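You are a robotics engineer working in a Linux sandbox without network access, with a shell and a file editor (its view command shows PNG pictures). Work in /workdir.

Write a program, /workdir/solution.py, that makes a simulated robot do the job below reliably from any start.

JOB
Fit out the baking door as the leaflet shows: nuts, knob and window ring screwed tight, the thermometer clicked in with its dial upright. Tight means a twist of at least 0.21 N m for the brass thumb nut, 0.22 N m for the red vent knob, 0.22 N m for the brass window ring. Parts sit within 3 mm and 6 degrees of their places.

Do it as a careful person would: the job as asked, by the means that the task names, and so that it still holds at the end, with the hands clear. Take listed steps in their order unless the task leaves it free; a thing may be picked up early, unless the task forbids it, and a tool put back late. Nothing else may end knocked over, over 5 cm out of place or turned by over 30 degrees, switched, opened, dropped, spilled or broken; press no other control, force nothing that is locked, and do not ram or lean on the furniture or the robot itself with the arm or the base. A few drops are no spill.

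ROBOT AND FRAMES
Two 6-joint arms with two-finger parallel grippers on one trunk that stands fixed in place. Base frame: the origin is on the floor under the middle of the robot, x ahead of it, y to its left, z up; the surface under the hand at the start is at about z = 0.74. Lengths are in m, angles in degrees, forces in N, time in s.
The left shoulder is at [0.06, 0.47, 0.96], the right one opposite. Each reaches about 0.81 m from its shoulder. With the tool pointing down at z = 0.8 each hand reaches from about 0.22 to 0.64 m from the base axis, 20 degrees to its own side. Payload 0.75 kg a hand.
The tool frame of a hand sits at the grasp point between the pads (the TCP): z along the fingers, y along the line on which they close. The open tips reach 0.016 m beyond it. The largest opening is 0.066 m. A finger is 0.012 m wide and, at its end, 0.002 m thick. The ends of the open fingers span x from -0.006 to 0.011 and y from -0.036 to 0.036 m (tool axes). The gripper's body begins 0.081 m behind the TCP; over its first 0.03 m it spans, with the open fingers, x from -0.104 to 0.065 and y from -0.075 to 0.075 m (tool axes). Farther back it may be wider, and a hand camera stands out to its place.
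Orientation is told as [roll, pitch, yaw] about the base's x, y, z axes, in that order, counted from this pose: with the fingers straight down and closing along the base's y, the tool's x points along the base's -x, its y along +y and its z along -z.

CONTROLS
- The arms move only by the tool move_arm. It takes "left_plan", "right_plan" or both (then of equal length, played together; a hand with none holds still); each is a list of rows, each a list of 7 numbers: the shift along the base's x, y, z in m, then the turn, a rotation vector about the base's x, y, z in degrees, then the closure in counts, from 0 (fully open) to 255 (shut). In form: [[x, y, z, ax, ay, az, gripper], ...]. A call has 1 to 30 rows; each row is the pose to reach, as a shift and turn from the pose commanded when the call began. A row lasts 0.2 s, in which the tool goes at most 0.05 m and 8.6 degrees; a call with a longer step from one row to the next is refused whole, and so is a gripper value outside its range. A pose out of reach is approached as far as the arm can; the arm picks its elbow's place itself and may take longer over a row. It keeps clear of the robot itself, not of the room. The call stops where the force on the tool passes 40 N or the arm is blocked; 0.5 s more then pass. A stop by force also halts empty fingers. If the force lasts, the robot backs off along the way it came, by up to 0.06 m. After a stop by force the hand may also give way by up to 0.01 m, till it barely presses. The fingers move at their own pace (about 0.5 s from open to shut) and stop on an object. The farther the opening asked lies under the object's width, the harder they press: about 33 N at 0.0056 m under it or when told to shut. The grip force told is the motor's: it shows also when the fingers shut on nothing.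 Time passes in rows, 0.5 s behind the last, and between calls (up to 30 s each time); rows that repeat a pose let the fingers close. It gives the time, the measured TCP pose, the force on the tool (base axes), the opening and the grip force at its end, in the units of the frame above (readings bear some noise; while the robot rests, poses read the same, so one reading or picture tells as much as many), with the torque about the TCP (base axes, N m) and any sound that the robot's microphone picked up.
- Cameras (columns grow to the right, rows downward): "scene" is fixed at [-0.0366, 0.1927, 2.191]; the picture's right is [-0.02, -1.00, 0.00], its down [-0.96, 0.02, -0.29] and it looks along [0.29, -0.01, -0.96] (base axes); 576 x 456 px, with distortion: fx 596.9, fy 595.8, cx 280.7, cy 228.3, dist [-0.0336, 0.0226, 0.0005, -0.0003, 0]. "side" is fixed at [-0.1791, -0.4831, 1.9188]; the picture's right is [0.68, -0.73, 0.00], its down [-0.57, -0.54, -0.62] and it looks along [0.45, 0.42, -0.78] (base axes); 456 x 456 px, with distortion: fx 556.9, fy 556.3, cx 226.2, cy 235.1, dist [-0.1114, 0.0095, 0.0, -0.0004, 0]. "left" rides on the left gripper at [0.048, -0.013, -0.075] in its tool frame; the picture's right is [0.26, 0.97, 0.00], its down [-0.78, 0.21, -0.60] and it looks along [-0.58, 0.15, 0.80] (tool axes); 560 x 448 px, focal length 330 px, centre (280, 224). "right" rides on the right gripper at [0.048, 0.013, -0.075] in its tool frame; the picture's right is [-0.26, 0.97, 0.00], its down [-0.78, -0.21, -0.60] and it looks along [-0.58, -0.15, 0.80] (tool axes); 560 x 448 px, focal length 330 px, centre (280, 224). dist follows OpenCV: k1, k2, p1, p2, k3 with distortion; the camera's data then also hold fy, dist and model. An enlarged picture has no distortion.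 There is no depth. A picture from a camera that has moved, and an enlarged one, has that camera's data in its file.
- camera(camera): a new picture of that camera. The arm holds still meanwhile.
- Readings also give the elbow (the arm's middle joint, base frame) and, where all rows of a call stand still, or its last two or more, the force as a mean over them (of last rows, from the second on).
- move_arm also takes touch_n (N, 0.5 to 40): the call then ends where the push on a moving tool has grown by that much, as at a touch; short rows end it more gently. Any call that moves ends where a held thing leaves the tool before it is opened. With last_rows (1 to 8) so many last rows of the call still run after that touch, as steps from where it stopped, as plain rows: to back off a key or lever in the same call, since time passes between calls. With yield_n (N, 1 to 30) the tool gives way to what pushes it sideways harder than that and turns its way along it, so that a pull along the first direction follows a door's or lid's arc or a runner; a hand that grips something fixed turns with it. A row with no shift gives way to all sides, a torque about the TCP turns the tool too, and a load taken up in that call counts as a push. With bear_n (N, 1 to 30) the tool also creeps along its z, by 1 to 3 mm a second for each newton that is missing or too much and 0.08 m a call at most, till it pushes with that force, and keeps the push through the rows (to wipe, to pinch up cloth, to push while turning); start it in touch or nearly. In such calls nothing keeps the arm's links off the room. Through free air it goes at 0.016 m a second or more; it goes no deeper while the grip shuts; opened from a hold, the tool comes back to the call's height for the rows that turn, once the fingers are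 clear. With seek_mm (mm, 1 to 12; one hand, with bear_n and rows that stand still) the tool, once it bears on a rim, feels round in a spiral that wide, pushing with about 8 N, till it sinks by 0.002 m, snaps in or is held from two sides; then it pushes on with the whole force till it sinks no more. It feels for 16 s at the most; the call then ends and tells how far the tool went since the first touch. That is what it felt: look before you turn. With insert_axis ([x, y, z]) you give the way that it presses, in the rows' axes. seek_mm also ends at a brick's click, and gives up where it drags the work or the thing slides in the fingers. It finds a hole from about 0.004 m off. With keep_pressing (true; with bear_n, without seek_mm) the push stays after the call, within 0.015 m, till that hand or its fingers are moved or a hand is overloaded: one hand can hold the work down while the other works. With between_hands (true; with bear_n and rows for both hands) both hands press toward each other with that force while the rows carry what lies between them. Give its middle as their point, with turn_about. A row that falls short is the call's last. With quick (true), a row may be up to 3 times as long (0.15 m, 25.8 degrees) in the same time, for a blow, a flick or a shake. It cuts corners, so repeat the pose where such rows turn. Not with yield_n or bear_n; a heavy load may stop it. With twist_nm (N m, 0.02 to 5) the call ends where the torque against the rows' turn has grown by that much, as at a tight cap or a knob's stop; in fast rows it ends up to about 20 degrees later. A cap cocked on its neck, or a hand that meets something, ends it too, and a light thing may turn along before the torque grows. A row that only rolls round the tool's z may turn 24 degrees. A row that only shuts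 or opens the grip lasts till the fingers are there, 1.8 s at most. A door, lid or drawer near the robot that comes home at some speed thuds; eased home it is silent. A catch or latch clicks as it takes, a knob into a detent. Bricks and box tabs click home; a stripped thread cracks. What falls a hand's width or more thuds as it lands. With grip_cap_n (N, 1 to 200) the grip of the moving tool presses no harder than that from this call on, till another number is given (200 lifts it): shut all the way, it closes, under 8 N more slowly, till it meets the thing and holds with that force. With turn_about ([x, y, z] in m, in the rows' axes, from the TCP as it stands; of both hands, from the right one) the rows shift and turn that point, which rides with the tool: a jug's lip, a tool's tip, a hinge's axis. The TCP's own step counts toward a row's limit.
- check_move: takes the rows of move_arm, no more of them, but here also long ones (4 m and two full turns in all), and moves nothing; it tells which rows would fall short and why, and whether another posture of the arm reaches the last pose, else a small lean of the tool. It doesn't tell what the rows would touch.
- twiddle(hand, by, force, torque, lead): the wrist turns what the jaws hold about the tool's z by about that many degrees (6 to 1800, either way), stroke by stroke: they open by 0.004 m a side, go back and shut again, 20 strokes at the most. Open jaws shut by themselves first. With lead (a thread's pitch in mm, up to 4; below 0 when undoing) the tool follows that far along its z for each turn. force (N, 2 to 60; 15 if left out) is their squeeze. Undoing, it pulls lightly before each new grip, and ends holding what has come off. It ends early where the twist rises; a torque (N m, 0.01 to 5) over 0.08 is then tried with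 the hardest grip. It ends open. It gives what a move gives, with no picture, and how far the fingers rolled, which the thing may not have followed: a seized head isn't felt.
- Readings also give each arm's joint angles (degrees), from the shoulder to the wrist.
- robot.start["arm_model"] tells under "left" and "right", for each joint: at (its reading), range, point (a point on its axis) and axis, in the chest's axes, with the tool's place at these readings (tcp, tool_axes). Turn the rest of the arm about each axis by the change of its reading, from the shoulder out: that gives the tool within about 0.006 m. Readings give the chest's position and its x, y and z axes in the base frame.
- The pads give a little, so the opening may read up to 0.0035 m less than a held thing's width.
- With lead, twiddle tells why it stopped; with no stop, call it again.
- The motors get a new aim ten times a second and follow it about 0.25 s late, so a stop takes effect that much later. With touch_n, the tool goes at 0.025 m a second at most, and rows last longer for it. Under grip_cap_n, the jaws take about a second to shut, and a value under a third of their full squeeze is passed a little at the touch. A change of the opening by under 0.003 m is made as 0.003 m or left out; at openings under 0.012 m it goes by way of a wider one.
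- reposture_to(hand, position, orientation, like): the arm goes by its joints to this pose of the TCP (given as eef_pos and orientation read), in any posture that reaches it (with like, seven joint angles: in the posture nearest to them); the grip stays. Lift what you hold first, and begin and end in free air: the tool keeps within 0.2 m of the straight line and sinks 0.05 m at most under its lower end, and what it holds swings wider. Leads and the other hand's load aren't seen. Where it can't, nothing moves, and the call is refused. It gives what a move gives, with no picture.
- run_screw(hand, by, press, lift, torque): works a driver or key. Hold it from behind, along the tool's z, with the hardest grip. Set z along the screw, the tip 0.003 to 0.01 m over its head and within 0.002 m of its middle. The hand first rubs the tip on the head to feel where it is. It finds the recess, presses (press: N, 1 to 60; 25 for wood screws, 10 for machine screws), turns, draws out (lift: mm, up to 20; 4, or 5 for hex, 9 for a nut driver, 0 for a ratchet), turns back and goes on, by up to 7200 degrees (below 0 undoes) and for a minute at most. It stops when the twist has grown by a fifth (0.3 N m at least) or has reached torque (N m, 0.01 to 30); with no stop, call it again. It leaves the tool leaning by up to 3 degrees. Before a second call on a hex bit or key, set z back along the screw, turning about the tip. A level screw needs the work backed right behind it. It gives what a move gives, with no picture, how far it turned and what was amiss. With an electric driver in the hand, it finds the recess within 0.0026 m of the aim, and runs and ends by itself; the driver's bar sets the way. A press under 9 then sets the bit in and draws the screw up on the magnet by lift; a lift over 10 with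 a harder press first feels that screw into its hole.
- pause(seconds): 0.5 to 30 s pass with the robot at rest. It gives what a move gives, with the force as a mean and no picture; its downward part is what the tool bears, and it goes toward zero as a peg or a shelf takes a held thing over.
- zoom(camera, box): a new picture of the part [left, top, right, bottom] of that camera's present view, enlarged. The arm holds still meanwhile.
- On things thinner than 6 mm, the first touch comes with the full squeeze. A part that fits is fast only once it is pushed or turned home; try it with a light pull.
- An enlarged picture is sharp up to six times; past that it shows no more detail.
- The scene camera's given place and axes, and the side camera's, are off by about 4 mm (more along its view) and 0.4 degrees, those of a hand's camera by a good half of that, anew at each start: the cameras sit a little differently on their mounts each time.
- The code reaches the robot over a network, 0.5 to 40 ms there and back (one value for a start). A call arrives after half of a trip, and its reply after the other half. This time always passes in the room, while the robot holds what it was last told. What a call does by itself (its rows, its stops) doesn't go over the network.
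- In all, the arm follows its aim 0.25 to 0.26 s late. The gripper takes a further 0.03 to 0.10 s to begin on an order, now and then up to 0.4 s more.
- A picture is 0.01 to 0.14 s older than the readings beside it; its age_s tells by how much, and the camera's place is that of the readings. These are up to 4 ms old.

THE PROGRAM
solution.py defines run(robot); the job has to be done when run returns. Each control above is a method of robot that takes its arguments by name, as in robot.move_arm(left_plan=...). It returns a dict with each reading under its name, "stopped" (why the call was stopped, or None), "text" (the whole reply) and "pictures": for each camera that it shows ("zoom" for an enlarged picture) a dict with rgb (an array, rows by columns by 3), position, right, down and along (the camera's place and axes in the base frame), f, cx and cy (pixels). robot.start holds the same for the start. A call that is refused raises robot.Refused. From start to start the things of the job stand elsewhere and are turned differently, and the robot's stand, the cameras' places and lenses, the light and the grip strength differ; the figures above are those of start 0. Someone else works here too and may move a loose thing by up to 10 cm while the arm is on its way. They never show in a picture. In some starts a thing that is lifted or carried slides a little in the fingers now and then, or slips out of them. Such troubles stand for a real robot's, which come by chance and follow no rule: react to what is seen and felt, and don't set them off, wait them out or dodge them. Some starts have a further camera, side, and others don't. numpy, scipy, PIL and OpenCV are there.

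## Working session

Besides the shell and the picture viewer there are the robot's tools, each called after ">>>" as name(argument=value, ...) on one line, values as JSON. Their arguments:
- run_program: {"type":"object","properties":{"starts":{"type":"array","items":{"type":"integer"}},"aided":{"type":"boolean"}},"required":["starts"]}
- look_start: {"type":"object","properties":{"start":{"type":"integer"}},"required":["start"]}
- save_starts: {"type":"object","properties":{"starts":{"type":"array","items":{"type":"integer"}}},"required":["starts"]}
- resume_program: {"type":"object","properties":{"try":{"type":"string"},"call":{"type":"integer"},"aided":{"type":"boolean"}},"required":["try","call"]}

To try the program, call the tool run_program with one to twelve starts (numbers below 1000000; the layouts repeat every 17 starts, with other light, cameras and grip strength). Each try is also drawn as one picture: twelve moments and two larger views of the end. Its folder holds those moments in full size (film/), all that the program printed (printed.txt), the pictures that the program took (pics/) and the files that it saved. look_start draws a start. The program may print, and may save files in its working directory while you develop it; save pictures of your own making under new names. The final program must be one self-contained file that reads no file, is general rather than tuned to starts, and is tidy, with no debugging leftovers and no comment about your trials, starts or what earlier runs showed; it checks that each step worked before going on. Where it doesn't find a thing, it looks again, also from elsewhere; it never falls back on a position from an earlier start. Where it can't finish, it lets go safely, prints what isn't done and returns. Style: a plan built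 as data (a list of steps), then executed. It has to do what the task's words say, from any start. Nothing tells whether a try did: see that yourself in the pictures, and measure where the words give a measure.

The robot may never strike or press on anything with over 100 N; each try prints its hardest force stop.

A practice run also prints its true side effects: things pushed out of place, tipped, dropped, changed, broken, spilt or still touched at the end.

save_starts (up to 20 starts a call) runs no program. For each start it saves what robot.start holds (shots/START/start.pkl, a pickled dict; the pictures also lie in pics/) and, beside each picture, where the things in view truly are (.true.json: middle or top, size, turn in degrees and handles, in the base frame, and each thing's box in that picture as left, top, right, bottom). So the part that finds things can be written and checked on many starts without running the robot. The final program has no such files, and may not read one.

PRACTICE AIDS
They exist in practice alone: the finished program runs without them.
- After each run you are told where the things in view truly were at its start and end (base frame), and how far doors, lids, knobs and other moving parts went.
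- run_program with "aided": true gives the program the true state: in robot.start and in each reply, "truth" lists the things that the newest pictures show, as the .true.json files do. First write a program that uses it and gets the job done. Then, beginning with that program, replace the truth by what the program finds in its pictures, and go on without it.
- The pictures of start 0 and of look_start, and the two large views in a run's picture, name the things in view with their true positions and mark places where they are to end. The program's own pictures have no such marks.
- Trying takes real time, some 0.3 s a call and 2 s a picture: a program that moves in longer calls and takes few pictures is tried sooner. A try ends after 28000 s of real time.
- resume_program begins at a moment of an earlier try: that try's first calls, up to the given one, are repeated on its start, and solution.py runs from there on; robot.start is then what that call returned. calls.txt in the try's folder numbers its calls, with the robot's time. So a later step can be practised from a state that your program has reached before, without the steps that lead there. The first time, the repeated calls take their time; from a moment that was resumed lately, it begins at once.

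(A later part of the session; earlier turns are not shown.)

```bash
cd /workdir && sed -n 1,520p solution.py
```

```text
"""Fit out the baking door as its leaflet shows.

Places are kept in the base frame as it is pinned to the door: the fixed camera finds the door and
the loose parts, each arm is then calibrated against the door through its hand camera, and every
grasp and every fit is aimed and checked by matching the parts' outlines to that camera's pictures.
Lengths are in metres, angles in degrees.
"""
from copy import copy
from dataclasses import dataclass, replace

import cv2
import numpy as np
from scipy.optimize import least_squares, linear_sum_assignment
from scipy.spatial.transform import Rotation

MM = 0.001
UP = np.array([0.0, 0.0, 1.0])


class Trouble(Exception):
    """A step did not come out as it should; it may be tried again."""


# ---------------------------------------------------------------------------------- geometry

def rot_x(angle):
    c, s = np.cos(np.radians(angle)), np.sin(np.radians(angle))
    return np.array([[1, 0, 0], [0, c, -s], [0, s, c]])


def rot_y(angle):
    c, s = np.cos(np.radians(angle)), np.sin(np.radians(angle))
    return np.array([[c, 0, s], [0, 1, 0], [-s, 0, c]])


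def rot_z(angle):
    c, s = np.cos(np.radians(angle)), np.sin(np.radians(angle))
    return np.array([[c, -s, 0], [s, c, 0], [0, 0, 1]])


def rot_vec(vector):
    return cv2.Rodrigues(np.radians(np.asarray(vector, float)))[0]


def turn_of(matrix):
    return Rotation.from_matrix(matrix).as_rotvec(degrees=True)


def norm(vector):
    return float(np.linalg.norm(vector))


def unit(vector):
    return np.asarray(vector, float) / norm(vector)


def wrap(angle, period=360):
    return (angle + period / 2) % period - period / 2


def heading(vector):
    return float(np.degrees(np.arctan2(vector[1], vector[0])))


def angle_between(a, b):
    return float(np.degrees(np.arccos(np.clip(unit(a) @ unit(b), -1, 1))))


class Pose:
    """A place p and axes R (as columns)."""

    def __init__(self, p=(0, 0, 0), R=None):
        self.p = np.array(p, float)
        self.R = np.eye(3) if R is None else np.array(R, float)

    def __matmul__(self, other):
        return Pose(self.p + self.R @ other.p, self.R @ other.R)

    def inverse(self):
        return Pose(-self.R.T @ self.p, self.R.T)

    def apply(self, points):
        return np.asarray(points, float) @ self.R.T + self.p

    def local(self, points):
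        return (np.asarray(points, float) - self.p) @ self.R

    def shifted(self, shift):
        return Pose(self.p + shift, self.R)

    def raised(self, height):
        return Pose(self.p + height * UP, self.R)

    def nudged(self, x):
        """Shifted by x[:3] (mm) and turned about its own place by x[3:6], in the outer axes."""
        return Pose(self.p + MM * np.asarray(x[:3]), rot_vec(x[3:6]) @ self.R)

    def turned_about(self, point, turn):
        return Pose(point + turn @ (self.p - point), turn @ self.R)

    def offset_from(self, other):
        """The x for which other.nudged(x) is this pose."""
        return np.r_[(self.p - other.p) / MM, turn_of(self.R @ other.R.T)]

    @property
    def yaw(self):
        return heading(self.R[:, 0])

    @property
    def tilt(self):
        return angle_between(self.R[:, 2], UP)

    @property
    def tipped(self):
        return 10 < self.tilt < 170


FINGERS_DOWN = np.diag([-1.0, 1.0, -1.0])


def tool_axes(yaw, lean=0):
    """The hand faces yaw; with lean its fingers point forward as well as down."""
    return rot_z(yaw) @ rot_y(-lean) @ FINGERS_DOWN



# ---------------------------------------------------------------------------------- the arms' geometry

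JOINT_LOW = np.array([-150, -70, 33, -148, 8, -166])
JOINT_HIGH = np.array([150, 69.3, 160, 148, 116, 166])


def levers(q):
    """How far the upper arm, the forearm and the hand stand out from upright, from -1 to 1."""
    upper, fore, pitch, roll = np.radians([q[1] + 11.3, q[1] + q[2], q[4], q[3]])
    return np.sin(upper), np.sin(fore), np.sin(pitch) * np.cos(fore) + np.cos(pitch) * np.cos(roll) * np.sin(fore)


class Chain:
    """An arm's kinematics, as read or, with errors, as it truly stands.

    The errors are: six joint offsets, the base's shift and tilt, two link lengths (mm) and the
    sag of shoulder, elbow and wrist.
    """
    SIGMA = np.array([2, 2, 2, 4, 4, 4, 8, 8, 8, 0.5, 0.5, 1.5, 1.5, 0.5, 0.5, 0.5])
    HAND = 0.1997

    def __init__(self, shoulder, errors=np.zeros(len(SIGMA))):
        self.shoulder, self.offsets, self.sags = shoulder, errors[:6], errors[13:16]
        self.base = Pose(shoulder).nudged(np.r_[errors[6:11], 0])
        self.upper = np.array([0.06, 0, 0.3 + errors[11] * MM])
        self.fore = 0.3 + errors[12] * MM

    def slack(self, q):
        """True minus read joint angles."""
        upper, fore, hand = levers(q)
        shoulder, elbow, wrist = self.sags * [1.2 * upper + 0.7 * fore - 1.4, fore - 0.8, hand]
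        return self.offsets + [0, shoulder, elbow, 0, wrist, 0]

    def links(self, q):
        """The elbow, the wrist and the tool's pose at these joint readings."""
        q = q + self.slack(q)
        R = self.base.R @ rot_z(q[0]) @ rot_y(q[1])
        elbow = self.base.p + R @ self.upper
        R = R @ rot_y(q[2])
        wrist = elbow + self.fore * R[:, 2]
        R = R @ rot_z(q[3]) @ rot_y(q[4]) @ rot_z(q[5])
        return elbow, wrist, Pose(wrist + self.HAND * R[:, 2], R)

    def tool(self, q):
        return self.links(q)[2]

    def joints(self, tool):
        """The joint readings at which the tool has this pose, or None beyond the arm's length."""
        wrist = self.base.local(tool.p - self.HAND * tool.R[:, 2])
        upper, crank = norm(self.upper), np.arctan2(self.upper[0], self.upper[2])
        cosine = (wrist @ wrist - upper ** 2 - self.fore ** 2) / (2 * upper * self.fore)
        if abs(cosine) > 1:
            return None
        bend = np.arccos(cosine)
        pitch = (np.arctan2(norm(wrist[:2]), wrist[2])
                 - np.arctan2(self.fore * np.sin(bend), upper + self.fore * cosine))
        q = np.array([heading(wrist), np.degrees(pitch - crank), np.degrees(bend + crank), 0, 0, 0])
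        M = (self.base.R @ rot_z(q[0]) @ rot_y(q[1] + q[2])).T @ tool.R
        q[3:] = np.degrees([np.arctan2(M[1, 2], M[0, 2]), np.arccos(np.clip(M[2, 2], -1, 1)),
                            np.arctan2(M[2, 1], -M[2, 0])])
        return wrap(q - self.slack(q - self.offsets))

    def leeway(self, tool):
        """By how many degrees the nearest joint stays off its limit; below 0 if out of reach."""
        q = self.joints(tool)
        if q is None:
            return -99.0
        return float(min((q - JOINT_LOW).min(), (JOINT_HIGH - q).min(), JOINT_HIGH[1] - q[1] - self.slack(q)[1]))

# ---------------------------------------------------------------------------------- pictures

class View:
    """A picture as a pinhole camera sees it, with that camera's pose as told and as believed."""

    def __init__(self, picture):
        rgb = np.ascontiguousarray(picture["rgb"])
        self.f = float(picture["f"])
        self.centre = np.array([picture["cx"], picture["cy"]], float)
        if picture.get("dist") is not None:
            cx, cy = self.centre
            lens = np.array([[self.f, 0, cx], [0, picture.get("fy", self.f), cy], [0, 0, 1]])
            plain = np.array([[self.f, 0, cx], [0, self.f, cy], [0, 0, 1]])
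            rgb = cv2.undistort(rgb, lens, np.array(picture["dist"], float), None, plain)
        self.centre -= 0.5
        self.rgb = rgb
        self.smooth = cv2.GaussianBlur(rgb.astype(np.float32), (0, 0), 0.7)
        self.size = np.array(rgb.shape[1::-1])
        axes = np.column_stack([picture["right"], picture["down"], picture["along"]])
        self.told = Pose(picture["position"], Rotation.from_matrix(axes).as_matrix())
        self.pose = self.told
        self.free = np.ones(rgb.shape[:2], np.uint8)

    def pixels(self, local):
        return self.centre + self.f * local[..., :2] / np.maximum(local[..., 2:], 1e-3)

    def project(self, points):
        return self.pixels(self.pose.local(points))

    def ray(self, pixel):
        return self.pose.R @ unit(np.r_[(np.asarray(pixel) - self.centre) / self.f, 1])

    def on_level(self, pixel, height):
        ray = self.ray(pixel)
        return self.pose.p + ray * (height - self.pose.p[2]) / ray[2]

    def cover(self, points, margin=0):
        """Mark what lies behind the convex body with these corners as hidden."""
        hull = cv2.convexHull(np.clip(self.project(points), -9000, 9000).astype(np.int32))
        cv2.fillConvexPoly(self.free, hull, 0)
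        if margin:
            cv2.polylines(self.free, [hull], True, 0, 2 * int(margin))

    def shows(self, pixels, border=3):
        inside = ((pixels >= border) & (pixels < self.size - 1 - border)).all(-1)
        at = np.clip(np.round(pixels), 0, self.size - 1).astype(int)
        return inside & (self.free[at[..., 1], at[..., 0]] > 0)

    def colours(self, pixels):
        grid = np.asarray(pixels, np.float32).reshape(-1, pixels.shape[-2], 2)
        found = cv2.remap(self.smooth, grid, None, cv2.INTER_LINEAR, borderMode=cv2.BORDER_REPLICATE)
        return found.reshape(*pixels.shape[:-1], 3)

    def edges(self, pixels, normals, reach, signs):
        """How far along each normal the likeliest edge lies, and its contrast.

        A sign of 1 asks for an edge that is brighter against the normal, -1 for the opposite.
        """
        step = 0.5 if reach <= 8 else 1.0
        lag = int(round(1 / step))
        along = np.arange(-reach - 2, reach + 2.01, step)
        line = pixels[:, None] + along[:, None] * normals[:, None]
        side = 1.5 * np.c_[-normals[:, 1], normals[:, 0]][:, None]
        profile = (self.colours(line - side) + self.colours(line) + self.colours(line + side)) / 3
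        change = profile[:, :-2 * lag] - profile[:, 2 * lag:]
        along = along[lag:-lag]
        contrast = np.linalg.norm(change, axis=2)
        contrast[change.sum(2) * signs[:, None] < 0] = 0
        inner = contrast[:, 1:-1]
        peak = (inner >= contrast[:, :-2]) & (inner > contrast[:, 2:]) & self.shows(line[:, lag + 1:-lag - 1], 1)
        merit = peak * np.sqrt(inner) * np.exp(-0.5 * (along[1:-1] / (0.8 * reach)) ** 2)
        best = merit.argmax(1) + 1
        rows = np.arange(len(pixels))
        a, b, c = (contrast[rows, best + k] for k in (-1, 0, 1))
        offset = along[best] + step * np.clip(0.5 * (a - c) / np.minimum(a - 2 * b + c, -1e-6), -0.5, 0.5)
        return offset, np.where(merit.max(1) > 0, b, 0)


class Outline:
    """Points on a thing's visible edges: place, direction, brighter side and weight.

    Seen in a picture, sign 1 means brighter on the left of the direction.
    """

    def __init__(self, rows=None):
        self.rows = np.zeros((0, 8)) if rows is None else rows

    @classmethod
    def of(cls, points, tangents, sign=0, weight=1.0):
        points = np.atleast_2d(points)
        ones = np.ones(len(points))
        return cls(np.c_[points, np.broadcast_to(tangents, points.shape), sign * ones, weight * ones])

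    @classmethod
    def circle(cls, centre, radius, count, sign=0, weight=1.0):
        """A level circle; seen from above, sign 1 means brighter inside."""
        angles = np.arange(count) * 2 * np.pi / count
        c, s = np.cos(angles), np.sin(angles)
        return cls.of(np.asarray(centre) + radius * np.c_[c, s, 0 * c], np.c_[-s, c, 0 * c], sign, weight)

    @classmethod
    def line(cls, a, b, count, sign=0, weight=1.0):
        a, b = np.asarray(a, float), np.asarray(b, float)
        return cls.of(a + (b - a) * ((np.arange(count) + 0.5) / count)[:, None], unit(b - a), sign, weight)

    def __add__(self, other):
        return Outline(np.vstack([self.rows, other.rows]))

    def __len__(self):
        return len(self.rows)

    def only(self, mask):
        return Outline(self.rows[mask])

    @property
    def points(self):
        return self.rows[:, :3]


class Match:
    """An outline fitted to a picture.

    place(x) gives the pose of the outline's frame as the camera sees it; sigma is how far each
    x may plausibly stray from 0.
    """

    def __init__(self, view, outline, place, sigma, reaches, start=None, faint=7.0):
        self.view, self.place = view, place
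        sigma = np.asarray(sigma, float)
        self.x = np.zeros(len(sigma)) if start is None else np.array(start, float)
        self.information = np.zeros((len(sigma), len(sigma)))
        self.rows, self.count, self.share, self.scatter = [], 0, 0.0, 9.0
        for reach in reaches:
            rows = outline.rows[view.shows(self.pixels(outline.points, self.x))]
            if len(rows) < 6:
                return
            points = rows[:, :3]
            pixels = self.pixels(points, self.x)
            ahead = self.pixels(points + 1e-4 * rows[:, 3:6], self.x) - pixels
            normals = np.c_[-ahead[:, 1], ahead[:, 0]] / (np.linalg.norm(ahead, axis=1, keepdims=True) + 1e-12)
            offset, contrast = view.edges(pixels, normals, reach, rows[:, 6])
            seen = (pixels * normals).sum(1) + offset
            trust = rows[:, 7] * np.clip(contrast / (3 * faint), 0, 1) * (contrast > faint)
            slopes = np.column_stack([
                ((self.pixels(points, self.x + 0.01 * e) - pixels) * normals).sum(1) / 0.01
                for e in np.eye(len(sigma))])
            for scale in np.maximum(reach * np.array([1.0, 0.5, 0.3, 0.2]), 0.5):
                miss = seen - (self.pixels(points, self.x) * normals).sum(1)
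                weight = trust / (1 + (miss / scale) ** 2) ** 2
                self.information = slopes.T @ (weight[:, None] * slopes)
                self.x += np.linalg.solve(self.information + np.diag(sigma ** -2.0),
                                          slopes.T @ (weight * miss) - self.x / sigma ** 2)
            miss = np.abs(seen - (self.pixels(points, self.x) * normals).sum(1))
            self.good = (trust > 0) & (miss < max(1.2, 0.3 * reach))
            self.rows, self.miss = rows, miss
            self.count = int(self.good.sum())
            self.share = float(rows[self.good, 7].sum() / rows[:, 7].sum())
            self.scatter = float(np.sqrt(np.mean(miss[self.good] ** 2))) if self.count else 9.0

    def pixels(self, points, x):
        return self.view.pixels(self.place(x).apply(points))

    def covariance(self, mm, degrees):
        """How unsure a fitted pose is, given this much doubt beyond what the picture leaves."""
        return np.linalg.inv(self.information / 2 + 1e-3 * np.eye(6)) + np.diag([mm ** 2] * 3 + [degrees ** 2] * 3)


def turned_onto_spots(view, points):
    """The camera's pose, turned so that these points fall on small bright spots in a dark field."""
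    grey = cv2.GaussianBlur(view.rgb.min(2).astype(np.float32), (0, 0), 1)
    bright = (grey > 1.4 * cv2.morphologyEx(grey, cv2.MORPH_OPEN, np.ones((21, 21))) + 16).astype(np.uint8)
    green = view.smooth[..., 1] > 1.12 * view.smooth[..., 0] + 2
    _, _, stats, centres = cv2.connectedComponentsWithStats(bright * view.free)
    empty = np.ones(grey.shape, np.uint8)
    for (x, y, w, h, area), (u, v) in zip(stats[1:], centres[1:]):
        around = np.s_[max(y - 3, 0):y + h + 3, max(x - 3, 0):x + w + 3]
        if 6 < area < 330 and max(w, h) < 2.2 * min(w, h) and green[around].mean() < 0.3:
            empty[int(v + 0.5), int(u + 0.5)] = 0
    nearness = np.exp(-0.5 * (cv2.distanceTransform(empty, cv2.DIST_L2, 3) / 7) ** 2)
    turns = np.mgrid[-11:11.1:0.8, -11:11.1:0.8, -9:9.1:1.5].reshape(3, -1).T
    axes = view.pose.R @ Rotation.from_rotvec(turns, degrees=True).as_matrix()
    pixels = view.pixels((points - view.pose.p) @ axes)
    at = np.clip(np.round(pixels), 0, view.size - 1).astype(int)
    return Pose(view.pose.p, axes[(nearness[at[..., 1], at[..., 0]] * view.shows(pixels)).sum(1).argmax()])


def grid(reach, step, axes):
    """Shifts up to a reach along each of these axes, within a ball."""
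    line = np.arange(-int(reach / step), int(reach / step) + 1) * step
    shifts = np.stack(np.meshgrid(*[line] * len(axes)), -1).reshape(-1, len(axes))
    return shifts[np.linalg.norm(shifts, axis=1) <= reach + 1e-9] @ np.array(axes, float)


class Search:
    """Scores outlines against a picture's edges, forgiving misses of about blur pixels."""

    def __init__(self, view, blur):
        self.view, self.scale = view, min(1.0, 1.2 / blur)
        small = cv2.resize(view.smooth, None, fx=self.scale, fy=self.scale, interpolation=cv2.INTER_AREA)
        small = np.log(small + 25)
        gx, gy = (cv2.Sobel(small, -1, dx, 1 - dx, scale=1 / 8) for dx in (1, 0))
        strength = np.hypot(np.linalg.norm(gx, axis=2), np.linalg.norm(gy, axis=2)) + 1e-6
        self.maps = []
        for angle in np.radians(np.arange(0, 180, 15)):
            across = np.linalg.norm(gx * np.cos(angle) + gy * np.sin(angle), axis=2) / strength
            self.maps.append(cv2.GaussianBlur(across ** 8 * strength ** 2 / (strength ** 2 + 0.04 ** 2), (0, 0), 0.6))
        self.maps = np.array(self.maps)

    def scores(self, shape, pose, shifts):
        outline = shape.outline(pose.local(self.view.pose.p))
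        points = pose.apply(outline.points)
        ahead = self.view.project(pose.apply(outline.points + 1e-4 * outline.rows[:, 3:6])) - self.view.project(points)
        bins = np.round(np.degrees(np.arctan2(ahead[:, 0], -ahead[:, 1])) / 15).astype(int) % 12
        pixels = self.view.project(points + shifts[:, None])
        shown = self.view.shows(pixels)
        at = np.clip((pixels + 0.5) * self.scale, 0, np.array(self.maps.shape[:0:-1]) - 1).astype(int)
        found = (self.maps[bins, at[..., 1], at[..., 0]] * shown).sum(1)
        return found / np.maximum(shown.sum(1), 0.5 * len(points))


def refine(view, shape, pose, sigma, slack, frame=np.eye(3)):
    """Fit a shape that is within slack (m) of this pose; sigma is in the axes of frame, about the shape's middle."""
    pivot = Pose(pose.apply(shape.height / 2 * UP), frame)
    inner, seen_from = pivot.inverse() @ pose, view.pose.inverse() @ pivot
    reach = max(slack * view.f / seen_from.p[2], 2.5)
    sigma = np.asarray(sigma) * min(seen_from.p[2] / view.f / (0.4 * MM), 1)
    x = np.zeros(6)
    for reaches in ((reach, 0.7 * reach), (max(0.45 * reach, 2.5), max(0.3 * reach, 2), 2)):
        outline = shape.outline((pivot @ Pose().nudged(x) @ inner).local(view.pose.p))
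        match = Match(view, outline, lambda x: seen_from @ Pose().nudged(x) @ inner, sigma, reaches, x, faint=4)
        x = match.x
    return pivot @ Pose().nudged(x) @ inner, match


def locate(view, shape, guesses, shifts, step, sigma, frame=np.eye(3), tries=3):
    """The pose among the shifted guesses at which the shape fits the picture best, and that fit."""
    search = Search(view, step * view.f / view.pose.local(guesses[0].p)[2])
    found = []
    for guess in guesses:
        scores = search.scores(shape, guess, shifts)
        found.append((scores.max(), guess.shifted(shifts[scores.argmax()])))
    found.sort(key=lambda item: -item[0])
    fits = [refine(view, shape, pose, sigma, 1.2 * step, frame) for _, pose in found[:tries]]
    return max(fits, key=lambda fit: fit[1].share * min(fit[1].count, 40))


# ---------------------------------------------------------------------------------- the things' shapes

TABLE = 0.740


def ring_of(radius, height, count=16):
    angles = np.arange(count) * 2 * np.pi / count
    return np.c_[radius * np.cos(angles), radius * np.sin(angles), np.full(count, height)]


def rectangle(x0, x1, y0, y1, z):
    return np.array([(x, y, z) for x, y in ((x0, y0), (x1, y0), (x1, y1), (x0, y1))], float) * MM


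class Shape:
    """A solid that stands on its own z = 0; hulls are convex bodies that together make it up."""
    hidden = -1.0

    def sunk(self, depth):
        """The solid as it shows when it stands this deep in a socket."""
        shown = copy(self)
        shown.hidden = depth - 0.1 * MM
        return shown

    def visible(self, outline, eye):
        """The part of the outline that the solid itself does not hide from the eye."""
        outline = outline.only(outline.points[:, 2] > self.hidden)
        toward = eye - outline.points
        toward /= np.linalg.norm(toward, axis=1, keepdims=True)
        steps = MM * np.r_[0.8, 1.3, np.arange(2, 60, 2)]
        return outline.only(~self.contains(outline.points[:, None] + steps[:, None] * toward[:, None]).any(1))


class Turned(Shape):
    """A round part, given by its profile (radius, height in mm) from under it round to its top."""

    def __init__(self, *profile, holes=()):
        self.profile = np.array(profile, float) * MM
        self.holes = [np.array(hole) * MM for hole in holes]
        self.radius, self.height = self.profile.max(0)
        self.section = np.zeros((360, 240), np.uint8)
        cv2.fillPoly(self.section, [np.round(self.profile / MM * 5 + [0, 5]).astype(np.int32)], 1)
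        self.section = cv2.erode(self.section, np.ones((3, 3), np.uint8))
        self.walls = [(a, b) for a, b in zip(self.profile, self.profile[1:]) if b[1] > a[1]]
        self.hulls = [np.vstack([ring_of(*a), ring_of(*b)]) for a, b in self.walls]

    def contains(self, points):
        column = np.minimum(np.hypot(points[..., 0], points[..., 1]) / MM * 5 + 0.5, 239).astype(int)
        return self.section[np.clip(points[..., 2] / MM * 5 + 5.5, 0, 359).astype(int), column] > 0

    def outline(self, eye):
        outline = Outline()
        for radius, height in self.profile[self.profile[:, 0] > MM]:
            outline += Outline.circle(height * UP, radius, int(14 + 1.6 * radius / MM))
        for x, y, z, radius in self.holes:
            outline += Outline.circle([x, y, z], radius, 20)
        for (r0, z0), (r1, z1) in self.walls:
            cosine = (r0 + (r1 - r0) * (eye[2] - z0) / (z1 - z0)) / max(norm(eye[:2]), 1e-6)
            if z1 - z0 > 3 * MM and abs(cosine) < 0.95:
                for side in (-1, 1):
                    out = rot_z(heading(eye) + side * np.degrees(np.arccos(cosine)))[:, 0]
                    outline += Outline.line(r0 * out + z0 * UP, r1 * out + z1 * UP, int(2 + 0.4 * (z1 - z0) / MM))
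        return self.visible(outline, eye)


class Block(Shape):
    """A box of this size (mm), long along its x, with upright holes (x, radius) through it."""

    def __init__(self, size, holes=()):
        self.size = np.array(size) * MM
        self.holes = [np.array(hole) * MM for hole in holes]
        self.radius, self.height = norm(self.size[:2]) / 2, self.size[2]
        x, y, z = size[0] / 2, size[1] / 2, size[2]
        self.hulls = [np.vstack([rectangle(-x, x, -y, y, 0), rectangle(-x, x, -y, y, z)])]

    def contains(self, points):
        return (np.abs(points - self.height / 2 * UP) < self.size / 2 - 0.2 * MM).all(-1)

    def outline(self, eye):
```

```bash
cd /workdir && sed -n 521,1050p solution.py
```

```text
        corners, outline = self.hulls[0], Outline()
        for k in range(4):
            for a, b in ((k, (k + 1) % 4), (k + 4, (k + 1) % 4 + 4), (k, k + 4)):
                length = norm(corners[a] - corners[b]) / MM
                outline += Outline.line(corners[a], corners[b], int(2 * np.sqrt(length)))
        for x, radius in self.holes:
            for z in (0, self.height):
                outline += Outline.circle([x, 0, z], radius, 16)
        return self.visible(outline, eye)


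class Door:
    """The door, in its own frame: origin under its middle on the table, x toward the arch."""
    TOP = 32 * MM
    WINDOW = np.array([80, -65, 44]) * MM
    SOCKET = np.array([80, 65, 36]) * MM
    STUDS = np.array([[-15, 75, 32], [-15, -75, 32]]) * MM
    VENT = np.array([-100, 0, 32]) * MM
    NECK_TOP, STUD_TOP, VENT_TOP = 47.8 * MM, 102.8 * MM, 79 * MM
    ARCH = np.radians(np.arange(0, 181, 18))
    RIVETS = MM * np.array([(x, side * y, 32.5) for x, y in ((-146, 90), (-146, 171), (-70, 171)) for side in (1, -1)]
                           + [(5 + 141 * np.sin(a), 171 * np.cos(a), 32.5) for a in ARCH])

    def __init__(self):
        angles = np.radians(np.arange(0, 181, 4.5))
        arch = np.c_[4.5 + 155.4 * np.sin(angles), -185 * np.cos(angles), np.full(len(angles), 32)]
        self.rim = MM * np.vstack([arch, [(-160, 185, 32), (-160, -185, 32)]])
        self.outline = Outline()
        for a, b in zip(self.rim, np.roll(self.rim, -1, 0)):
            self.outline += Outline.line(a, b, int(1 + norm(b - a) / 0.015))
        for rivet in self.RIVETS:
            self.outline += Outline.circle(rivet, 3.45 * MM, 10, 1, 0.6)
        for angle in range(0, 360, 90):
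            self.outline += Outline.circle(self.VENT + rot_z(angle) @ [28 * MM, 0, 0.3 * MM], 9.2 * MM, 14, -1)
        self.outline += Outline.circle(self.WINDOW + 3.6 * MM * UP, 23.05 * MM, 32, 1)
        self.outline += Outline.circle(self.WINDOW, 14.2 * MM, 20, -1)
        self.outline += Outline.circle(self.SOCKET + 0.2 * MM * UP, 15.1 * MM, 28, 1)
        posts = [(*stud[:2], 4 * MM, self.STUD_TOP) for stud in self.STUDS]
        posts += [(*self.VENT[:2], 4 * MM, self.VENT_TOP)]
        for x, y, _, top in posts:
            self.outline += Outline.circle([x, y, top - 0.3 * MM], 2.95 * MM, 10)
        posts += [(*self.WINDOW[:2], 23 * MM, self.NECK_TOP), (*self.SOCKET[:2], 15 * MM, self.SOCKET[2])]
        self.hulls = [self.rim] + [np.vstack([ring_of(radius, self.TOP), ring_of(radius, top)]) + [x, y, 0]
                                   for x, y, radius, top in posts]

    def level(self, door, place):
        """The height of what lies under this place: the door's face or the table."""
        inside = cv2.pointPolygonTest(np.float32(self.rim[:, :2]), tuple(door.local(place)[:2]), False) > 0
        return TABLE + self.TOP * inside


DOOR = Door()


class Hand:
    """The gripper in its tool frame."""
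    FINGER = np.vstack([rectangle(-2, 8.3, -0.3, 2.7, 16.6), rectangle(-30, 24, 7.7, 36, -62)])
    CARRIAGE = np.vstack([rectangle(-31, 32, 8, 40, -50), rectangle(-31, 32, 8, 40, -81)])
    BODY = [np.vstack([rectangle(*span, near), rectangle(*span, far)]) for span, near, far in (
        ((-38, 38, -75, 75), -81, -115), ((-104, -38, -24, 24), -81, -125),
        ((30, 66, -30, 30), -69, -115), ((-45, 45, -40, 40), -115, -235))]
    EDGES = (((-1.63, -0.2, 16.57), (-18.47, 4.49, -30), 14), ((8.02, -0.2, 16.5), (-1.63, -0.2, 16.57), 5),
             ((14.42, 15.91, -15), (8.02, 2.51, 16.5), 14))

    @staticmethod
    def both(points, width):
        """The points of one finger, for the two fingers at this opening."""
        return [(points + [0, width / 2, 0]) * [1, side, 1] for side in (-1, 1)]

    @classmethod
    def jaws(cls, width):
        return cls.both(cls.FINGER, width) + cls.both(cls.CARRIAGE, width)

    @classmethod
    def outline(cls, width):
        outline = Outline()
        for a, b, count in cls.EDGES:
            for sign, (start, end) in zip((1, -1), cls.both(np.array([a, b]) * MM, width)):
                outline += Outline.line(start + 0.12 * (end - start), end - 0.12 * (end - start), count, sign)
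        return outline


@dataclass(eq=False)
class Kind:
    """A sort of part.

    It is pinched so high over its foot (mm), where it is so wide. After a turn by period about its
    axis it is the same again (0: after any turn). It can come to rest at these tilts.
    """
    name: str
    shape: Shape
    colour: str
    pinch: float = 0
    width: float = 0
    period: float = 0
    tilts: tuple = (0, 90)
    count: int = 1

    def resting(self, place, yaw=0, tilt=0):
        """Its pose when it rests on the level of place, with its middle above that place."""
        axes = rot_z(yaw) @ rot_x(tilt)
        middle = axes @ (self.shape.height / 2 * UP)
        lowest = (np.vstack(self.shape.hulls) @ axes.T)[:, 2].min()
        return Pose(place - np.r_[middle[:2], lowest], axes)


GLASS = Kind("sight glass", Turned((0, 0), (17.7, 0), (19, 1.2), (19, 13), (0, 13)), "teal", 10, 38)
BUSH = Kind("bush", Turned((3.55, 0), (6.3, 0), (7.55, 1.2), (7.55, 16), (14, 16), (14, 28), (5.4, 28), (3.55, 26.35)),
            "white", 21.5, 28, tilts=(0, 66, 90, 180))
RING = Kind("window ring", Turned((23.35, 1.3), (24.5, 0), (27.6, 0), (27.6, 22.9), (26.6, 24), (14.9, 24),
                                  (14.9, 20.8), (23.35, 20.8)), "brass", 12, 56, tilts=(0, 90, 180))
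THERMOMETER = Kind("thermometer", Turned((0, 0), (0.9, 0), (2.85, 2.85), (2.85, 44), (6.7, 44), (6.7, 50), (25, 50),
                                         (26.9, 52), (26.9, 64), (24.3, 65), (0, 65)),
                   "white", 57, 54, tilts=(0, 64, 90, 180))
SPACER = Kind("spacer", Turned((4.5, 1.2), (5.8, 0), (12, 0), (12, 36), (5.8, 36), (4.5, 34.8)),
              "white", 24, 24, count=2)
BAR = Kind("handle bar", Block((210, 30, 22), [(-75, 4.5), (75, 4.5)]), "wood", 14, 30, period=180)
NUT = Kind("thumb nut", Turned((4.3, 1.1), (5.2, 0), (8.2, 0), (8.2, 5.4), (14.9, 5.4), (14.9, 14.95), (13.9, 16),
                               (4.6, 16)), "brass", 11, 30, tilts=(0, 90, 180), count=2)
DISC = Kind("vent disc", Turned((4.5, 0), (44, 0), (44, 4), (13, 4), (13, 18), (4.5, 18),
                                holes=[(x, y, 4, 9.6) for x, y in ((28, 0), (0, 28), (-28, 0), (0, -28))]),
            "white", 11.5, 26, period=90, tilts=(0,))
COLLAR = Kind("collar", Turned((4.5, 0.9), (5.6, 0), (9.45, 0), (9.45, 16), (5.6, 16), (4.5, 15.1)), "brass", 7.5, 19)
KNOB = Kind("vent knob", Turned((4.3, 1.2), (5.3, 0), (8.9, 0), (8.9, 5.9), (17.8, 5.9), (17.8, 18), (14.8, 21),
                                (0, 21)), "red", 12, 36, tilts=(0, 90, 180))
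KINDS = (GLASS, BUSH, RING, THERMOMETER, SPACER, BAR, NUT, DISC, COLLAR, KNOB)
HOLDERS = [Kind("holder", Block((side, side, height), [(0, bore)]), "wood", period=90, tilts=(0,))
           for side, height, bore in ((31, 50, 3.6), (37, 22, 8.8))]
HOLDER_PLATE = rectangle(-12, 12, -39, 39, 5)
LEAFLET = [np.vstack([rectangle(x, x + 25, -212, 212, z) for z in (1.8 * x, min(1.8 * x + 45, 267))])
           for x in range(0, 150, 25)]


@dataclass(eq=False)
class Part:
    kind: Kind
    pose: Pose

    @property
    def hulls(self):
        return [self.pose.apply(hull) for hull in self.kind.shape.hulls]

    @property
    def waist(self):
        return self.pose.apply(self.kind.pinch * MM * UP)

    @property
    def centre(self):
        return self.pose.apply(self.kind.shape.height / 2 * UP)


# ---------------------------------------------------------------------------------- one arm

FULL_OPENING = 0.066
TCP = np.zeros(3)


class Arm:
    """Moves one arm to true poses.

    A joint sticks until its aim leads it by more than its friction band, so each move adds that
    lead. Rows without a turn are followed most exactly, so fine moves are plain shifts.
    """
    STIFFNESS = np.array([3.2, 3.1, 5.2, 0.4, 1.2, 0.22])
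    MOUNT_SIGMA = np.array([3, 2.5, 3.5, 0.25, 0.25, 0.25])

    def __init__(self, robot, side):
        self.robot, self.side = robot, side
        self.outward = 1 if side == "left" else -1
        self.shoulder = np.array([0.06, 0.47 * self.outward, 0.96])
        self.nominal, self.chain = Chain(self.shoulder), Chain(self.shoulder)
        self.note(robot.start)
        self.opening = FULL_OPENING
        self.told_mount = self.read_pose.inverse() @ View(robot.start["pictures"][side]).told
        self.mount = self.told_mount
        self.errors = np.zeros(len(Chain.SIGMA) + 6)
        self.sightings = []
        self.heard = ""
        self.regain_aim()

    def note(self, reply):
        """Keep this arm's readings of a reply."""
        axes = Rotation.from_euler("xyz", reply[f"{self.side}_orientation"], degrees=True).as_matrix()
        self.read_pose = Pose(reply[f"{self.side}_eef_pos"], axes @ FINGERS_DOWN)
        self.q = self.nominal.joints(self.read_pose)
        self.joint_readings = list(reply[f"{self.side}_joint angles"])
        self.width = float(reply[f"{self.side}_grip_width"])
        self.twist = -float(self.read_pose.R[:, 2] @ reply[f"{self.side}_torque"])

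    @property
    def tool(self):
        return self.chain.tool(self.q)

    @property
    def lead(self):
        return self.solved(self.nominal, self.aim) - self.q - self.sag(self.q)

    def solved(self, chain, tool):
        q = chain.joints(tool)
        if q is None:
            raise Trouble(f"the {self.side} arm cannot reach that far")
        return q

    @staticmethod
    def sag(q):
        """The lead that each joint needs to bear the arm's weight."""
        upper, fore, hand = levers(q)
        return -np.array([0, 0.6 + 1.2 * upper + 0.2 * hand, 0.88 * fore + 0.13 * hand - 0.45, 0, 0.1 + 0.2 * hand, 0])

    @staticmethod
    def band(q):
        """The further lead at which each joint begins to move."""
        upper, fore, hand = levers(q)
        shoulder, elbow = 0.52 + 0.55 * abs(upper) + 0.3 * fore + 0.15 * hand, 0.52 + 0.08 * hand
        return np.array([0.17, shoulder, elbow, 0.15, 0.3, 0.22])

    def miss(self, goal, tip=TCP):
        return goal.apply(tip) - self.tool.apply(tip)

    # -- motion

    def regain_aim(self):
        """Command the pose that is read, so that the commanded pose is known exactly."""
        angles = Rotation.from_matrix(self.read_pose.R @ FINGERS_DOWN).as_euler("xyz", degrees=True)
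        self.aim, self.astray = self.read_pose, False
        self.note(self.robot.reposture_to(hand=self.side, position=self.aim.p.tolist(), orientation=angles.tolist(),
                                          like=self.joint_readings))

    def follow(self, aims, **options):
        """Send these aims as rows, with more rows and calls where they lie far apart."""
        aims, closure = list(aims), 255 * (1 - self.opening / FULL_OPENING)
        while aims:
            rows = [np.zeros(6)]
            while aims and norm(rows[-1][3:]) < 150:
                row = aims[0].offset_from(self.aim) * np.repeat([MM, 1], 3)
                shift, turn = np.split(row - rows[-1], 2)
                rolls = norm(shift) < 0.02 * MM and norm(np.cross(turn, aims[0].R[:, 2])) < 0.02
                parts = int(1 + max(norm(shift) / 0.049, norm(turn) / (23.5 if rolls else 8.5)))
                if len(rows) + parts > 31 and len(rows) > 1:
                    break
                rows += list(np.linspace(rows[-1], row, parts + 1)[1:])
                end = aims.pop(0)
            plan = [np.r_[row, closure].round(6).tolist() for row in rows[1:]]
            reply = self.robot.move_arm(**{f"{self.side}_plan": plan}, **options)
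            self.note(reply)
            self.heard += reply["text"]
            self.aim = end
            if reply["stopped"] or "out of reach" in reply["text"]:
                self.aim, self.astray = self.nominal.tool(self.q + self.sag(self.q)), True
                raise Trouble(f"the {self.side} arm {reply['stopped'] or 'fell short'}")

    def send(self, aims, **options):
        """Lead the aim through these joint angles."""
        poses, last = [], self.q + self.lead
        for q in aims:
            change = np.abs(q - last)
            parts = int(1 + max(change[:5].max() / 8, change[5] / (23 if change[:5].max() < 1e-4 else 8)))
            poses += [self.nominal.tool(step + self.sag(step)) for step in np.linspace(last, q, parts + 1)[1:]]
            last = q
        self.follow(poses, **options)

    def shift(self, *shifts):
        self.follow([self.aim.shifted(shift) for shift in shifts])

    def slide(self, way):
        """Shift in short rows."""
        self.shift(*np.linspace(0, 1, int(2 + norm(way) / (4 * MM)))[1:, None] * way)

    def drive(self, path, push=0, **options):
        """Take the joints through a path; push is a further lead."""
        last, lead = self.q, np.clip(self.lead, -self.band(self.q), self.band(self.q))
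        aims = []
        for q in path:
            step = np.where(np.abs(q - last) > 0.02, q - last, 0)
            ahead = np.where(step != 0, np.sign(step) * self.band(q), lead)
            if not aims and np.abs(ahead - lead).max() > 0.5:
                aims.append(last + lead + 0.8 * (ahead - lead) + push)
            last, lead = last + step, ahead
            aims.append(last + lead + push)
        self.send(aims, **options)
        if norm(self.miss(self.chain.tool(last))) > 0.02:
            self.relax()
            raise Trouble(f"the {self.side} arm is held up")

    def relax(self):
        """Stop pushing: friction alone holds the arm where it is."""
        self.send([self.q])

    def sinking(self, depth):
        """By how much each joint turns when the tool goes straight down by so much."""
        return self.solved(self.chain, self.tool.raised(-depth)) - self.q

    def pushing(self, tip, newtons):
        """The joints' leads with which this point of the tool frame presses straight down."""
        drops = [(self.tool.apply(tip) - self.chain.tool(self.q + 0.01 * e).apply(tip))[2] for e in np.eye(6)]
        friction = np.clip(self.sinking(3 * MM) / 0.15, -1, 1) * self.band(self.q)
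        return newtons * np.degrees(drops) / 0.01 / self.STIFFNESS + friction

    def glide(self, goal, step=0.03):
        """Move in a straight line, slowing toward the end; the hand rolls no farther than the wrist allows."""
        start, way = self.tool, goal.offset_from(self.tool)
        count = int(1 + 1.4 * max(norm(way[:3]) * MM / step, norm(way[3:]) / 8))
        shares = np.sin(np.pi / 2 * np.arange(1, count + 1) / count)
        path = np.array([self.q] + [self.solved(self.chain, start.nudged(share * way)) for share in shares])
        path[:, 5] = np.clip(np.unwrap(path[:, 5], period=360), -171, 171)
        self.drive(path[1:])

    def swing(self, *stations):
        """Move joint by joint through these joint angles."""
        path, last = [], self.q
        for q in stations:
            way = self.chain.tool(q).offset_from(self.chain.tool(last))
            count = int(1 + max(norm(way[:3]) / 40, norm(way[3:]) / 7.5, np.abs(q - last).max() / 9))
            path += [last + (q - last) * (k + 1) / count for k in range(count)]
            last = q
        self.drive(path + [last])

    def settle(self, goal, tip, within):
        """Come down onto the goal, again and again from the same side, until the tip stands over its place."""
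        self.glide(goal, 0.015)
        sense = np.array([1, 1, np.sign(self.sinking(0.01)[2]), 0, 0, 0])
        back = self.nominal.links(self.q - sense * (2.3 * self.band(self.q) + 0.15))[1] - self.nominal.links(self.q)[1]
        back = back * min(1, 0.04 / norm(back)) + 5 * MM * UP
        for _ in range(6):
            miss = self.miss(goal, tip)
            if norm(miss) > 0.012:
                self.glide(goal, 0.015)
                continue
            self.shift(*(miss + share * back for share in (0.8, 1, 0.6, 0.3, 0.12, 0.04, 0)))
            miss = self.miss(goal, tip)
            if norm(miss[:2]) < within and abs(miss[2]) < 2 * MM:
                return

    def press(self, tip, newtons, wiggle=0):
        """Press straight down with the tip for a moment, rolling to and fro by wiggle."""
        lead, push = self.lead, self.pushing(tip, newtons) + self.sinking(2 * MM)
        rising = [self.q + lead + share * (push - lead) for share in (0.4, 0.7, 1)]
        self.send(rising + [rising[-1] + turn * wiggle * np.eye(6)[5] for turn in (1, -1, 0)])

    def open(self, opening):
        """Move the fingers, with the joints relaxed; an opening of 0 grips."""
        self.opening = opening
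        self.send([self.q] * 2)

    # -- the hand camera

    def look(self, points=None):
        """A picture from the hand camera, enlarged around these points if any are given."""
        if points is None:
            picture = self.robot.camera(camera=self.side)["pictures"][self.side]
        else:
            local = (self.tool @ self.mount).local(points)
            pixels = np.array([280, 224]) + 330 * local[:, :2] / np.maximum(local[:, 2:], 0.01)
            half = np.array([1.25, 1]) * np.clip((np.ptp(pixels, axis=0) / [2.5, 2]).max(), 50, 224)
            middle = np.clip((pixels.min(0) + pixels.max(0)) / 2, half, [560, 448] - half)
            box = np.r_[middle - half, middle + half].tolist()
            picture = self.robot.zoom(camera=self.side, box=box)["pictures"]["zoom"]
        view = View(picture)
        self.read_pose = view.told @ self.told_mount.inverse()
        self.q = self.nominal.joints(self.read_pose)
        view.pose = self.tool @ self.mount
        for hull in Hand.jaws(self.width):
            view.cover(self.tool.apply(hull), view.f / 110)
        return view

    def sight_fingers(self, views):
        """Find where the camera truly sits on the hand: in the mean of its views only the fingers stay sharp."""
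        mean = copy(views[0])
        mean.smooth, mean.free = np.mean([view.smooth for view in views], 0), np.ones_like(mean.free)
        matches = [Match(mean, Hand.outline(self.width), lambda x: self.told_mount.nudged(x).inverse(),
                         self.MOUNT_SIGMA, (16, 10, 5, 3, 2), start, faint=5) for start in grid(10, 4, np.eye(6)[:3])]
        match = max(matches, key=lambda match: match.share - match.scatter)
        if match.share < 0.8:
            return False
        self.sightings.append((None, self.told_mount.nudged(match.x), match.covariance(0.1, 0.02)))
        self.calibrate()
        return True

    def calibrate(self):
        """Fit the arm's and the camera's errors to all the camera poses that were measured."""
        def misses(errors):
            chain, mount = Chain(self.shoulder, errors[:-6]), self.told_mount.nudged(errors[-6:])
            return np.concatenate([weight @ (mount if q is None else chain.tool(q) @ mount).offset_from(seen)
                                   for (q, seen, _), weight in zip(self.sightings, weights)] + [errors / sigma])

        sigma = np.r_[Chain.SIGMA, self.MOUNT_SIGMA]
        weights = [np.linalg.inv(np.linalg.cholesky(spread)) for _, _, spread in self.sightings]
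        self.errors = least_squares(misses, self.errors, loss="soft_l1", f_scale=2.5, x_scale=sigma, max_nfev=12).x
        self.chain, self.mount = Chain(self.shoulder, self.errors[:-6]), self.told_mount.nudged(self.errors[-6:])

    def sight_door(self, view, door, rough=False):
        """Measure the camera's pose against the door in this view and let the arm's model agree with it here.

        Gives whether the door was found; None if too little of it is in sight.
        """
        sigma, reaches = [2, 2, 2, 0.5, 0.5, 0.5], (8, 5, 3, 2)
        if rough:
            view.pose = turned_onto_spots(view, door.apply(DOOR.RIVETS))
            sigma, reaches = [12, 12, 12, 3, 3, 3], (14, 9, 6, 3, 2)
        match = Match(view, DOOR.outline, lambda x: view.pose.nudged(x).inverse() @ door, sigma, reaches)
        if match.share < 0.6 or match.count < (90 if rough else 35):
            return False if match.share < 0.4 and len(match.rows) > 60 else None
        self.sightings.append((self.q, view.pose.nudged(match.x), match.covariance(0.25, 0.05)))
        self.calibrate()
        eye = self.tool @ self.mount
        match = Match(view, DOOR.outline, lambda x: eye.nudged(x).inverse() @ door, [0.3] * 3 + [0.05] * 3, (3, 2))
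        self.chain.base = eye.nudged(match.x) @ eye.inverse() @ self.chain.base
        return True


# ---------------------------------------------------------------------------------- the bench from above

CELL, TILE = 0.8 * MM, 460


def from_above(eye, far_left, rows, columns, picture_of):
    """The bench as a camera at eye would see it if it looked straight down, pieced together from tiles.

    picture_of gives a view that shows these four corners of a tile, or None.
    """
    cy, cx = (far_left - eye[:2]) / CELL
    picture = dict(rgb=np.zeros((rows * TILE, columns * TILE, 3), np.uint8), f=(eye[2] - TABLE) / CELL, cx=cx, cy=cy,
                   position=eye, right=[0, -1, 0], down=[-1, 0, 0], along=-UP)
    plan = View(picture)
    corners = np.float32([(0, 0), (TILE, 0), (TILE, TILE), (0, TILE)])
    for row, column in np.ndindex(rows, columns):
        points = np.array([plan.on_level(pixel, TABLE) for pixel in corners + TILE * np.array([column, row])])
        tile = picture_of(points)
        if tile:
            warp = cv2.getPerspectiveTransform(np.float32(tile.project(points)), corners)
            picture["rgb"][row * TILE:(row + 1) * TILE, column * TILE:(column + 1) * TILE] = cv2.warpPerspective(
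                tile.rgb, warp, (TILE, TILE), flags=cv2.INTER_CUBIC)
    return View(picture)


def overview(robot):
    """The whole bench, from enlarged pictures of the fixed camera."""
    def enlarged(points):
        pixels = scene.project(points)
        box = np.r_[np.maximum(pixels.min(0) - 3, 0), np.minimum(pixels.max(0) + 3, scene.size)]
        if (box[2:] - box[:2]).min() > 20:
            return View(robot.zoom(camera="scene", box=box.tolist())["pictures"]["zoom"])

    scene = View(robot.start["pictures"]["scene"])
    return from_above(scene.pose.p, np.array([0.88, 0.82]), 2, 4, enlarged)


def close_up(arm, middle):
    """The piece of bench round this place, from the hand camera."""
    view = arm.look()
    return from_above(view.pose.p, middle[:2] + TILE * CELL / 2, 1, 1, lambda points: view)


class Survey:
    """Finds things in an overview by their colour and silhouette.

    A colour is given by samples: the logarithms of red and blue against green and of the
    brightness, each relative to the bench's own.
    """
    COLOURS = {"bench": [(0, 0, 0), (0, 0, -0.5), (0.02, -0.05, -0.25), (-0.03, 0.03, -0.3)],
               "teal": [(-0.03, 0.15, 0.27), (0.02, 0.2, 0.1)],
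               "white": [(0.2, 0.19, 0.62), (0.15, 0.24, 0.4), (0.13, 0.08, 0), (0.15, 0.2, 0), (0.12, 0.08, -0.35)],
               "brass": [(0.41, -0.8, 0.25), (0.25, -0.7, -0.4), (0.36, -0.5, 0.2), (0.15, -0.4, -0.4)],
               "wood": [(0.5, -0.19, 0.04), (0.42, -0.22, -0.5), (0.42, -0.12, 0.3)],
               "red": [(0.93, 0.16, -0.45), (0.7, 0.1, -0.1)],
               "iron": [(0.25, 0.2, -0.52)]}

    def __init__(self, plan):
        self.plan = plan
        small = cv2.resize(plan.smooth, None, fx=0.5, fy=0.5, interpolation=cv2.INTER_AREA) + 2
        green = (small[..., 1] > 1.05 * small[..., 0]) & (small[..., 1] > 1.2 * small[..., 2])
        ratios = np.log(small / np.median(small[green], axis=0))
        tones = ratios[..., [0, 2, 1]] - ratios[..., 1:2] * np.float32([1, 1, 0])
        weights = np.float32([1, 1, 0.05])
        gaps = np.array([np.min([(tones - np.float32(sample)) ** 2 @ weights for sample in samples], 0)
                         for samples in self.COLOURS.values()])
        self.masks = {name: np.uint8(gaps.argmin(0) == k) for k, name in enumerate(self.COLOURS)}
        bench = cv2.morphologyEx(self.masks["bench"], cv2.MORPH_OPEN, np.ones((15, 15)))
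        cv2.fillConvexPoly(bench, cv2.convexHull(cv2.findNonZero(bench)), 1)
        self.masks["any"] = 1 - self.masks["bench"]
        for mask in self.masks.values():
            mask *= bench

    def draw(self, image, hulls, value, corner=0, margin=0):
        for hull in hulls:
            outline = cv2.convexHull(np.int32(8 * ((self.plan.project(hull) - 0.5) / 2 - corner)))
            cv2.fillConvexPoly(image, outline, value, shift=3)
            if margin:
                cv2.polylines(image, [outline], True, value, 2 * margin, shift=3)
        return image

    def ignore(self, hulls, colours=None, margin=2):
        for colour in colours or self.masks:
            self.draw(self.masks[colour], hulls, 0, margin=margin)

    def blobs(self, colour, least, most):
        """The middle (a pixel of the overview), the reach and the filled picture of each patch of about this area."""
        mask = cv2.morphologyEx(self.masks[colour], cv2.MORPH_OPEN, np.ones((2, 2)))
        for contour in cv2.findContours(mask, cv2.RETR_EXTERNAL, cv2.CHAIN_APPROX_SIMPLE)[0]:
            if least < cv2.contourArea(contour) * (2 * CELL) ** 2 < most:
                middle, reach = cv2.minEnclosingCircle(contour)
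                yield 2 * np.array(middle), reach, cv2.drawContours(self.masks[colour].copy(), [contour], 0, 1, -1)

    def overlay(self, mask, hulls, pose, reach):
        """Shift the thing to where its silhouette covers the mask best; gives a score up to 1 and that pose."""
        hulls = [pose.apply(hull) for hull in hulls]
        pixels = self.plan.project(np.vstack(hulls)) / 2
        corner, reach = np.floor(pixels.min(0)) - 5, int(reach)
        size = (pixels.max(0) - corner + 6).astype(int)
        inside = self.draw(np.zeros(size[::-1], np.float32), hulls, 1, corner)
        around = cv2.dilate(inside, np.ones((7, 7))) - cv2.dilate(inside, np.ones((2, 2)))
        window = cv2.warpAffine(mask, np.c_[np.eye(2), reach - corner], tuple(map(int, size + 2 * reach)))
        scores = cv2.matchTemplate(np.float32(window), inside / inside.sum() - around / around.sum(), cv2.TM_CCORR)
        _, score, _, at = cv2.minMaxLoc(scores)
        return score, pose.shifted(np.r_[2 * CELL * (reach - np.array(at[::-1])), 0])

    def find_door(self):
        fits = [self.overlay(mask, DOOR.hulls[:1], Pose(self.plan.on_level(middle, TABLE), rot_z(yaw)), 40)
                for middle, _, mask in self.blobs("iron", 0.05, 0.3) for yaw in range(-90, 91, 5)]
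        score, door = max(fits, key=lambda fit: fit[0], default=(0, None))
        if score < 0.5:
            raise Trouble("the door is not to be seen")
        match = Match(self.plan, DOOR.outline, lambda x: self.plan.pose.inverse() @ door.nudged(x),
                      [10, 10, 0.01, 0.001, 0.001, 3], (14, 9, 5, 3, 2))
        return door.nudged(match.x)

    def find_leaflet(self):
        """The leaflet's hulls, from the two corners on which it stands."""
        solid = cv2.morphologyEx(self.masks["any"], cv2.MORPH_CLOSE, np.ones((3, 3)))
        solid = cv2.morphologyEx(solid, cv2.MORPH_OPEN, np.ones((37, 61)))
```

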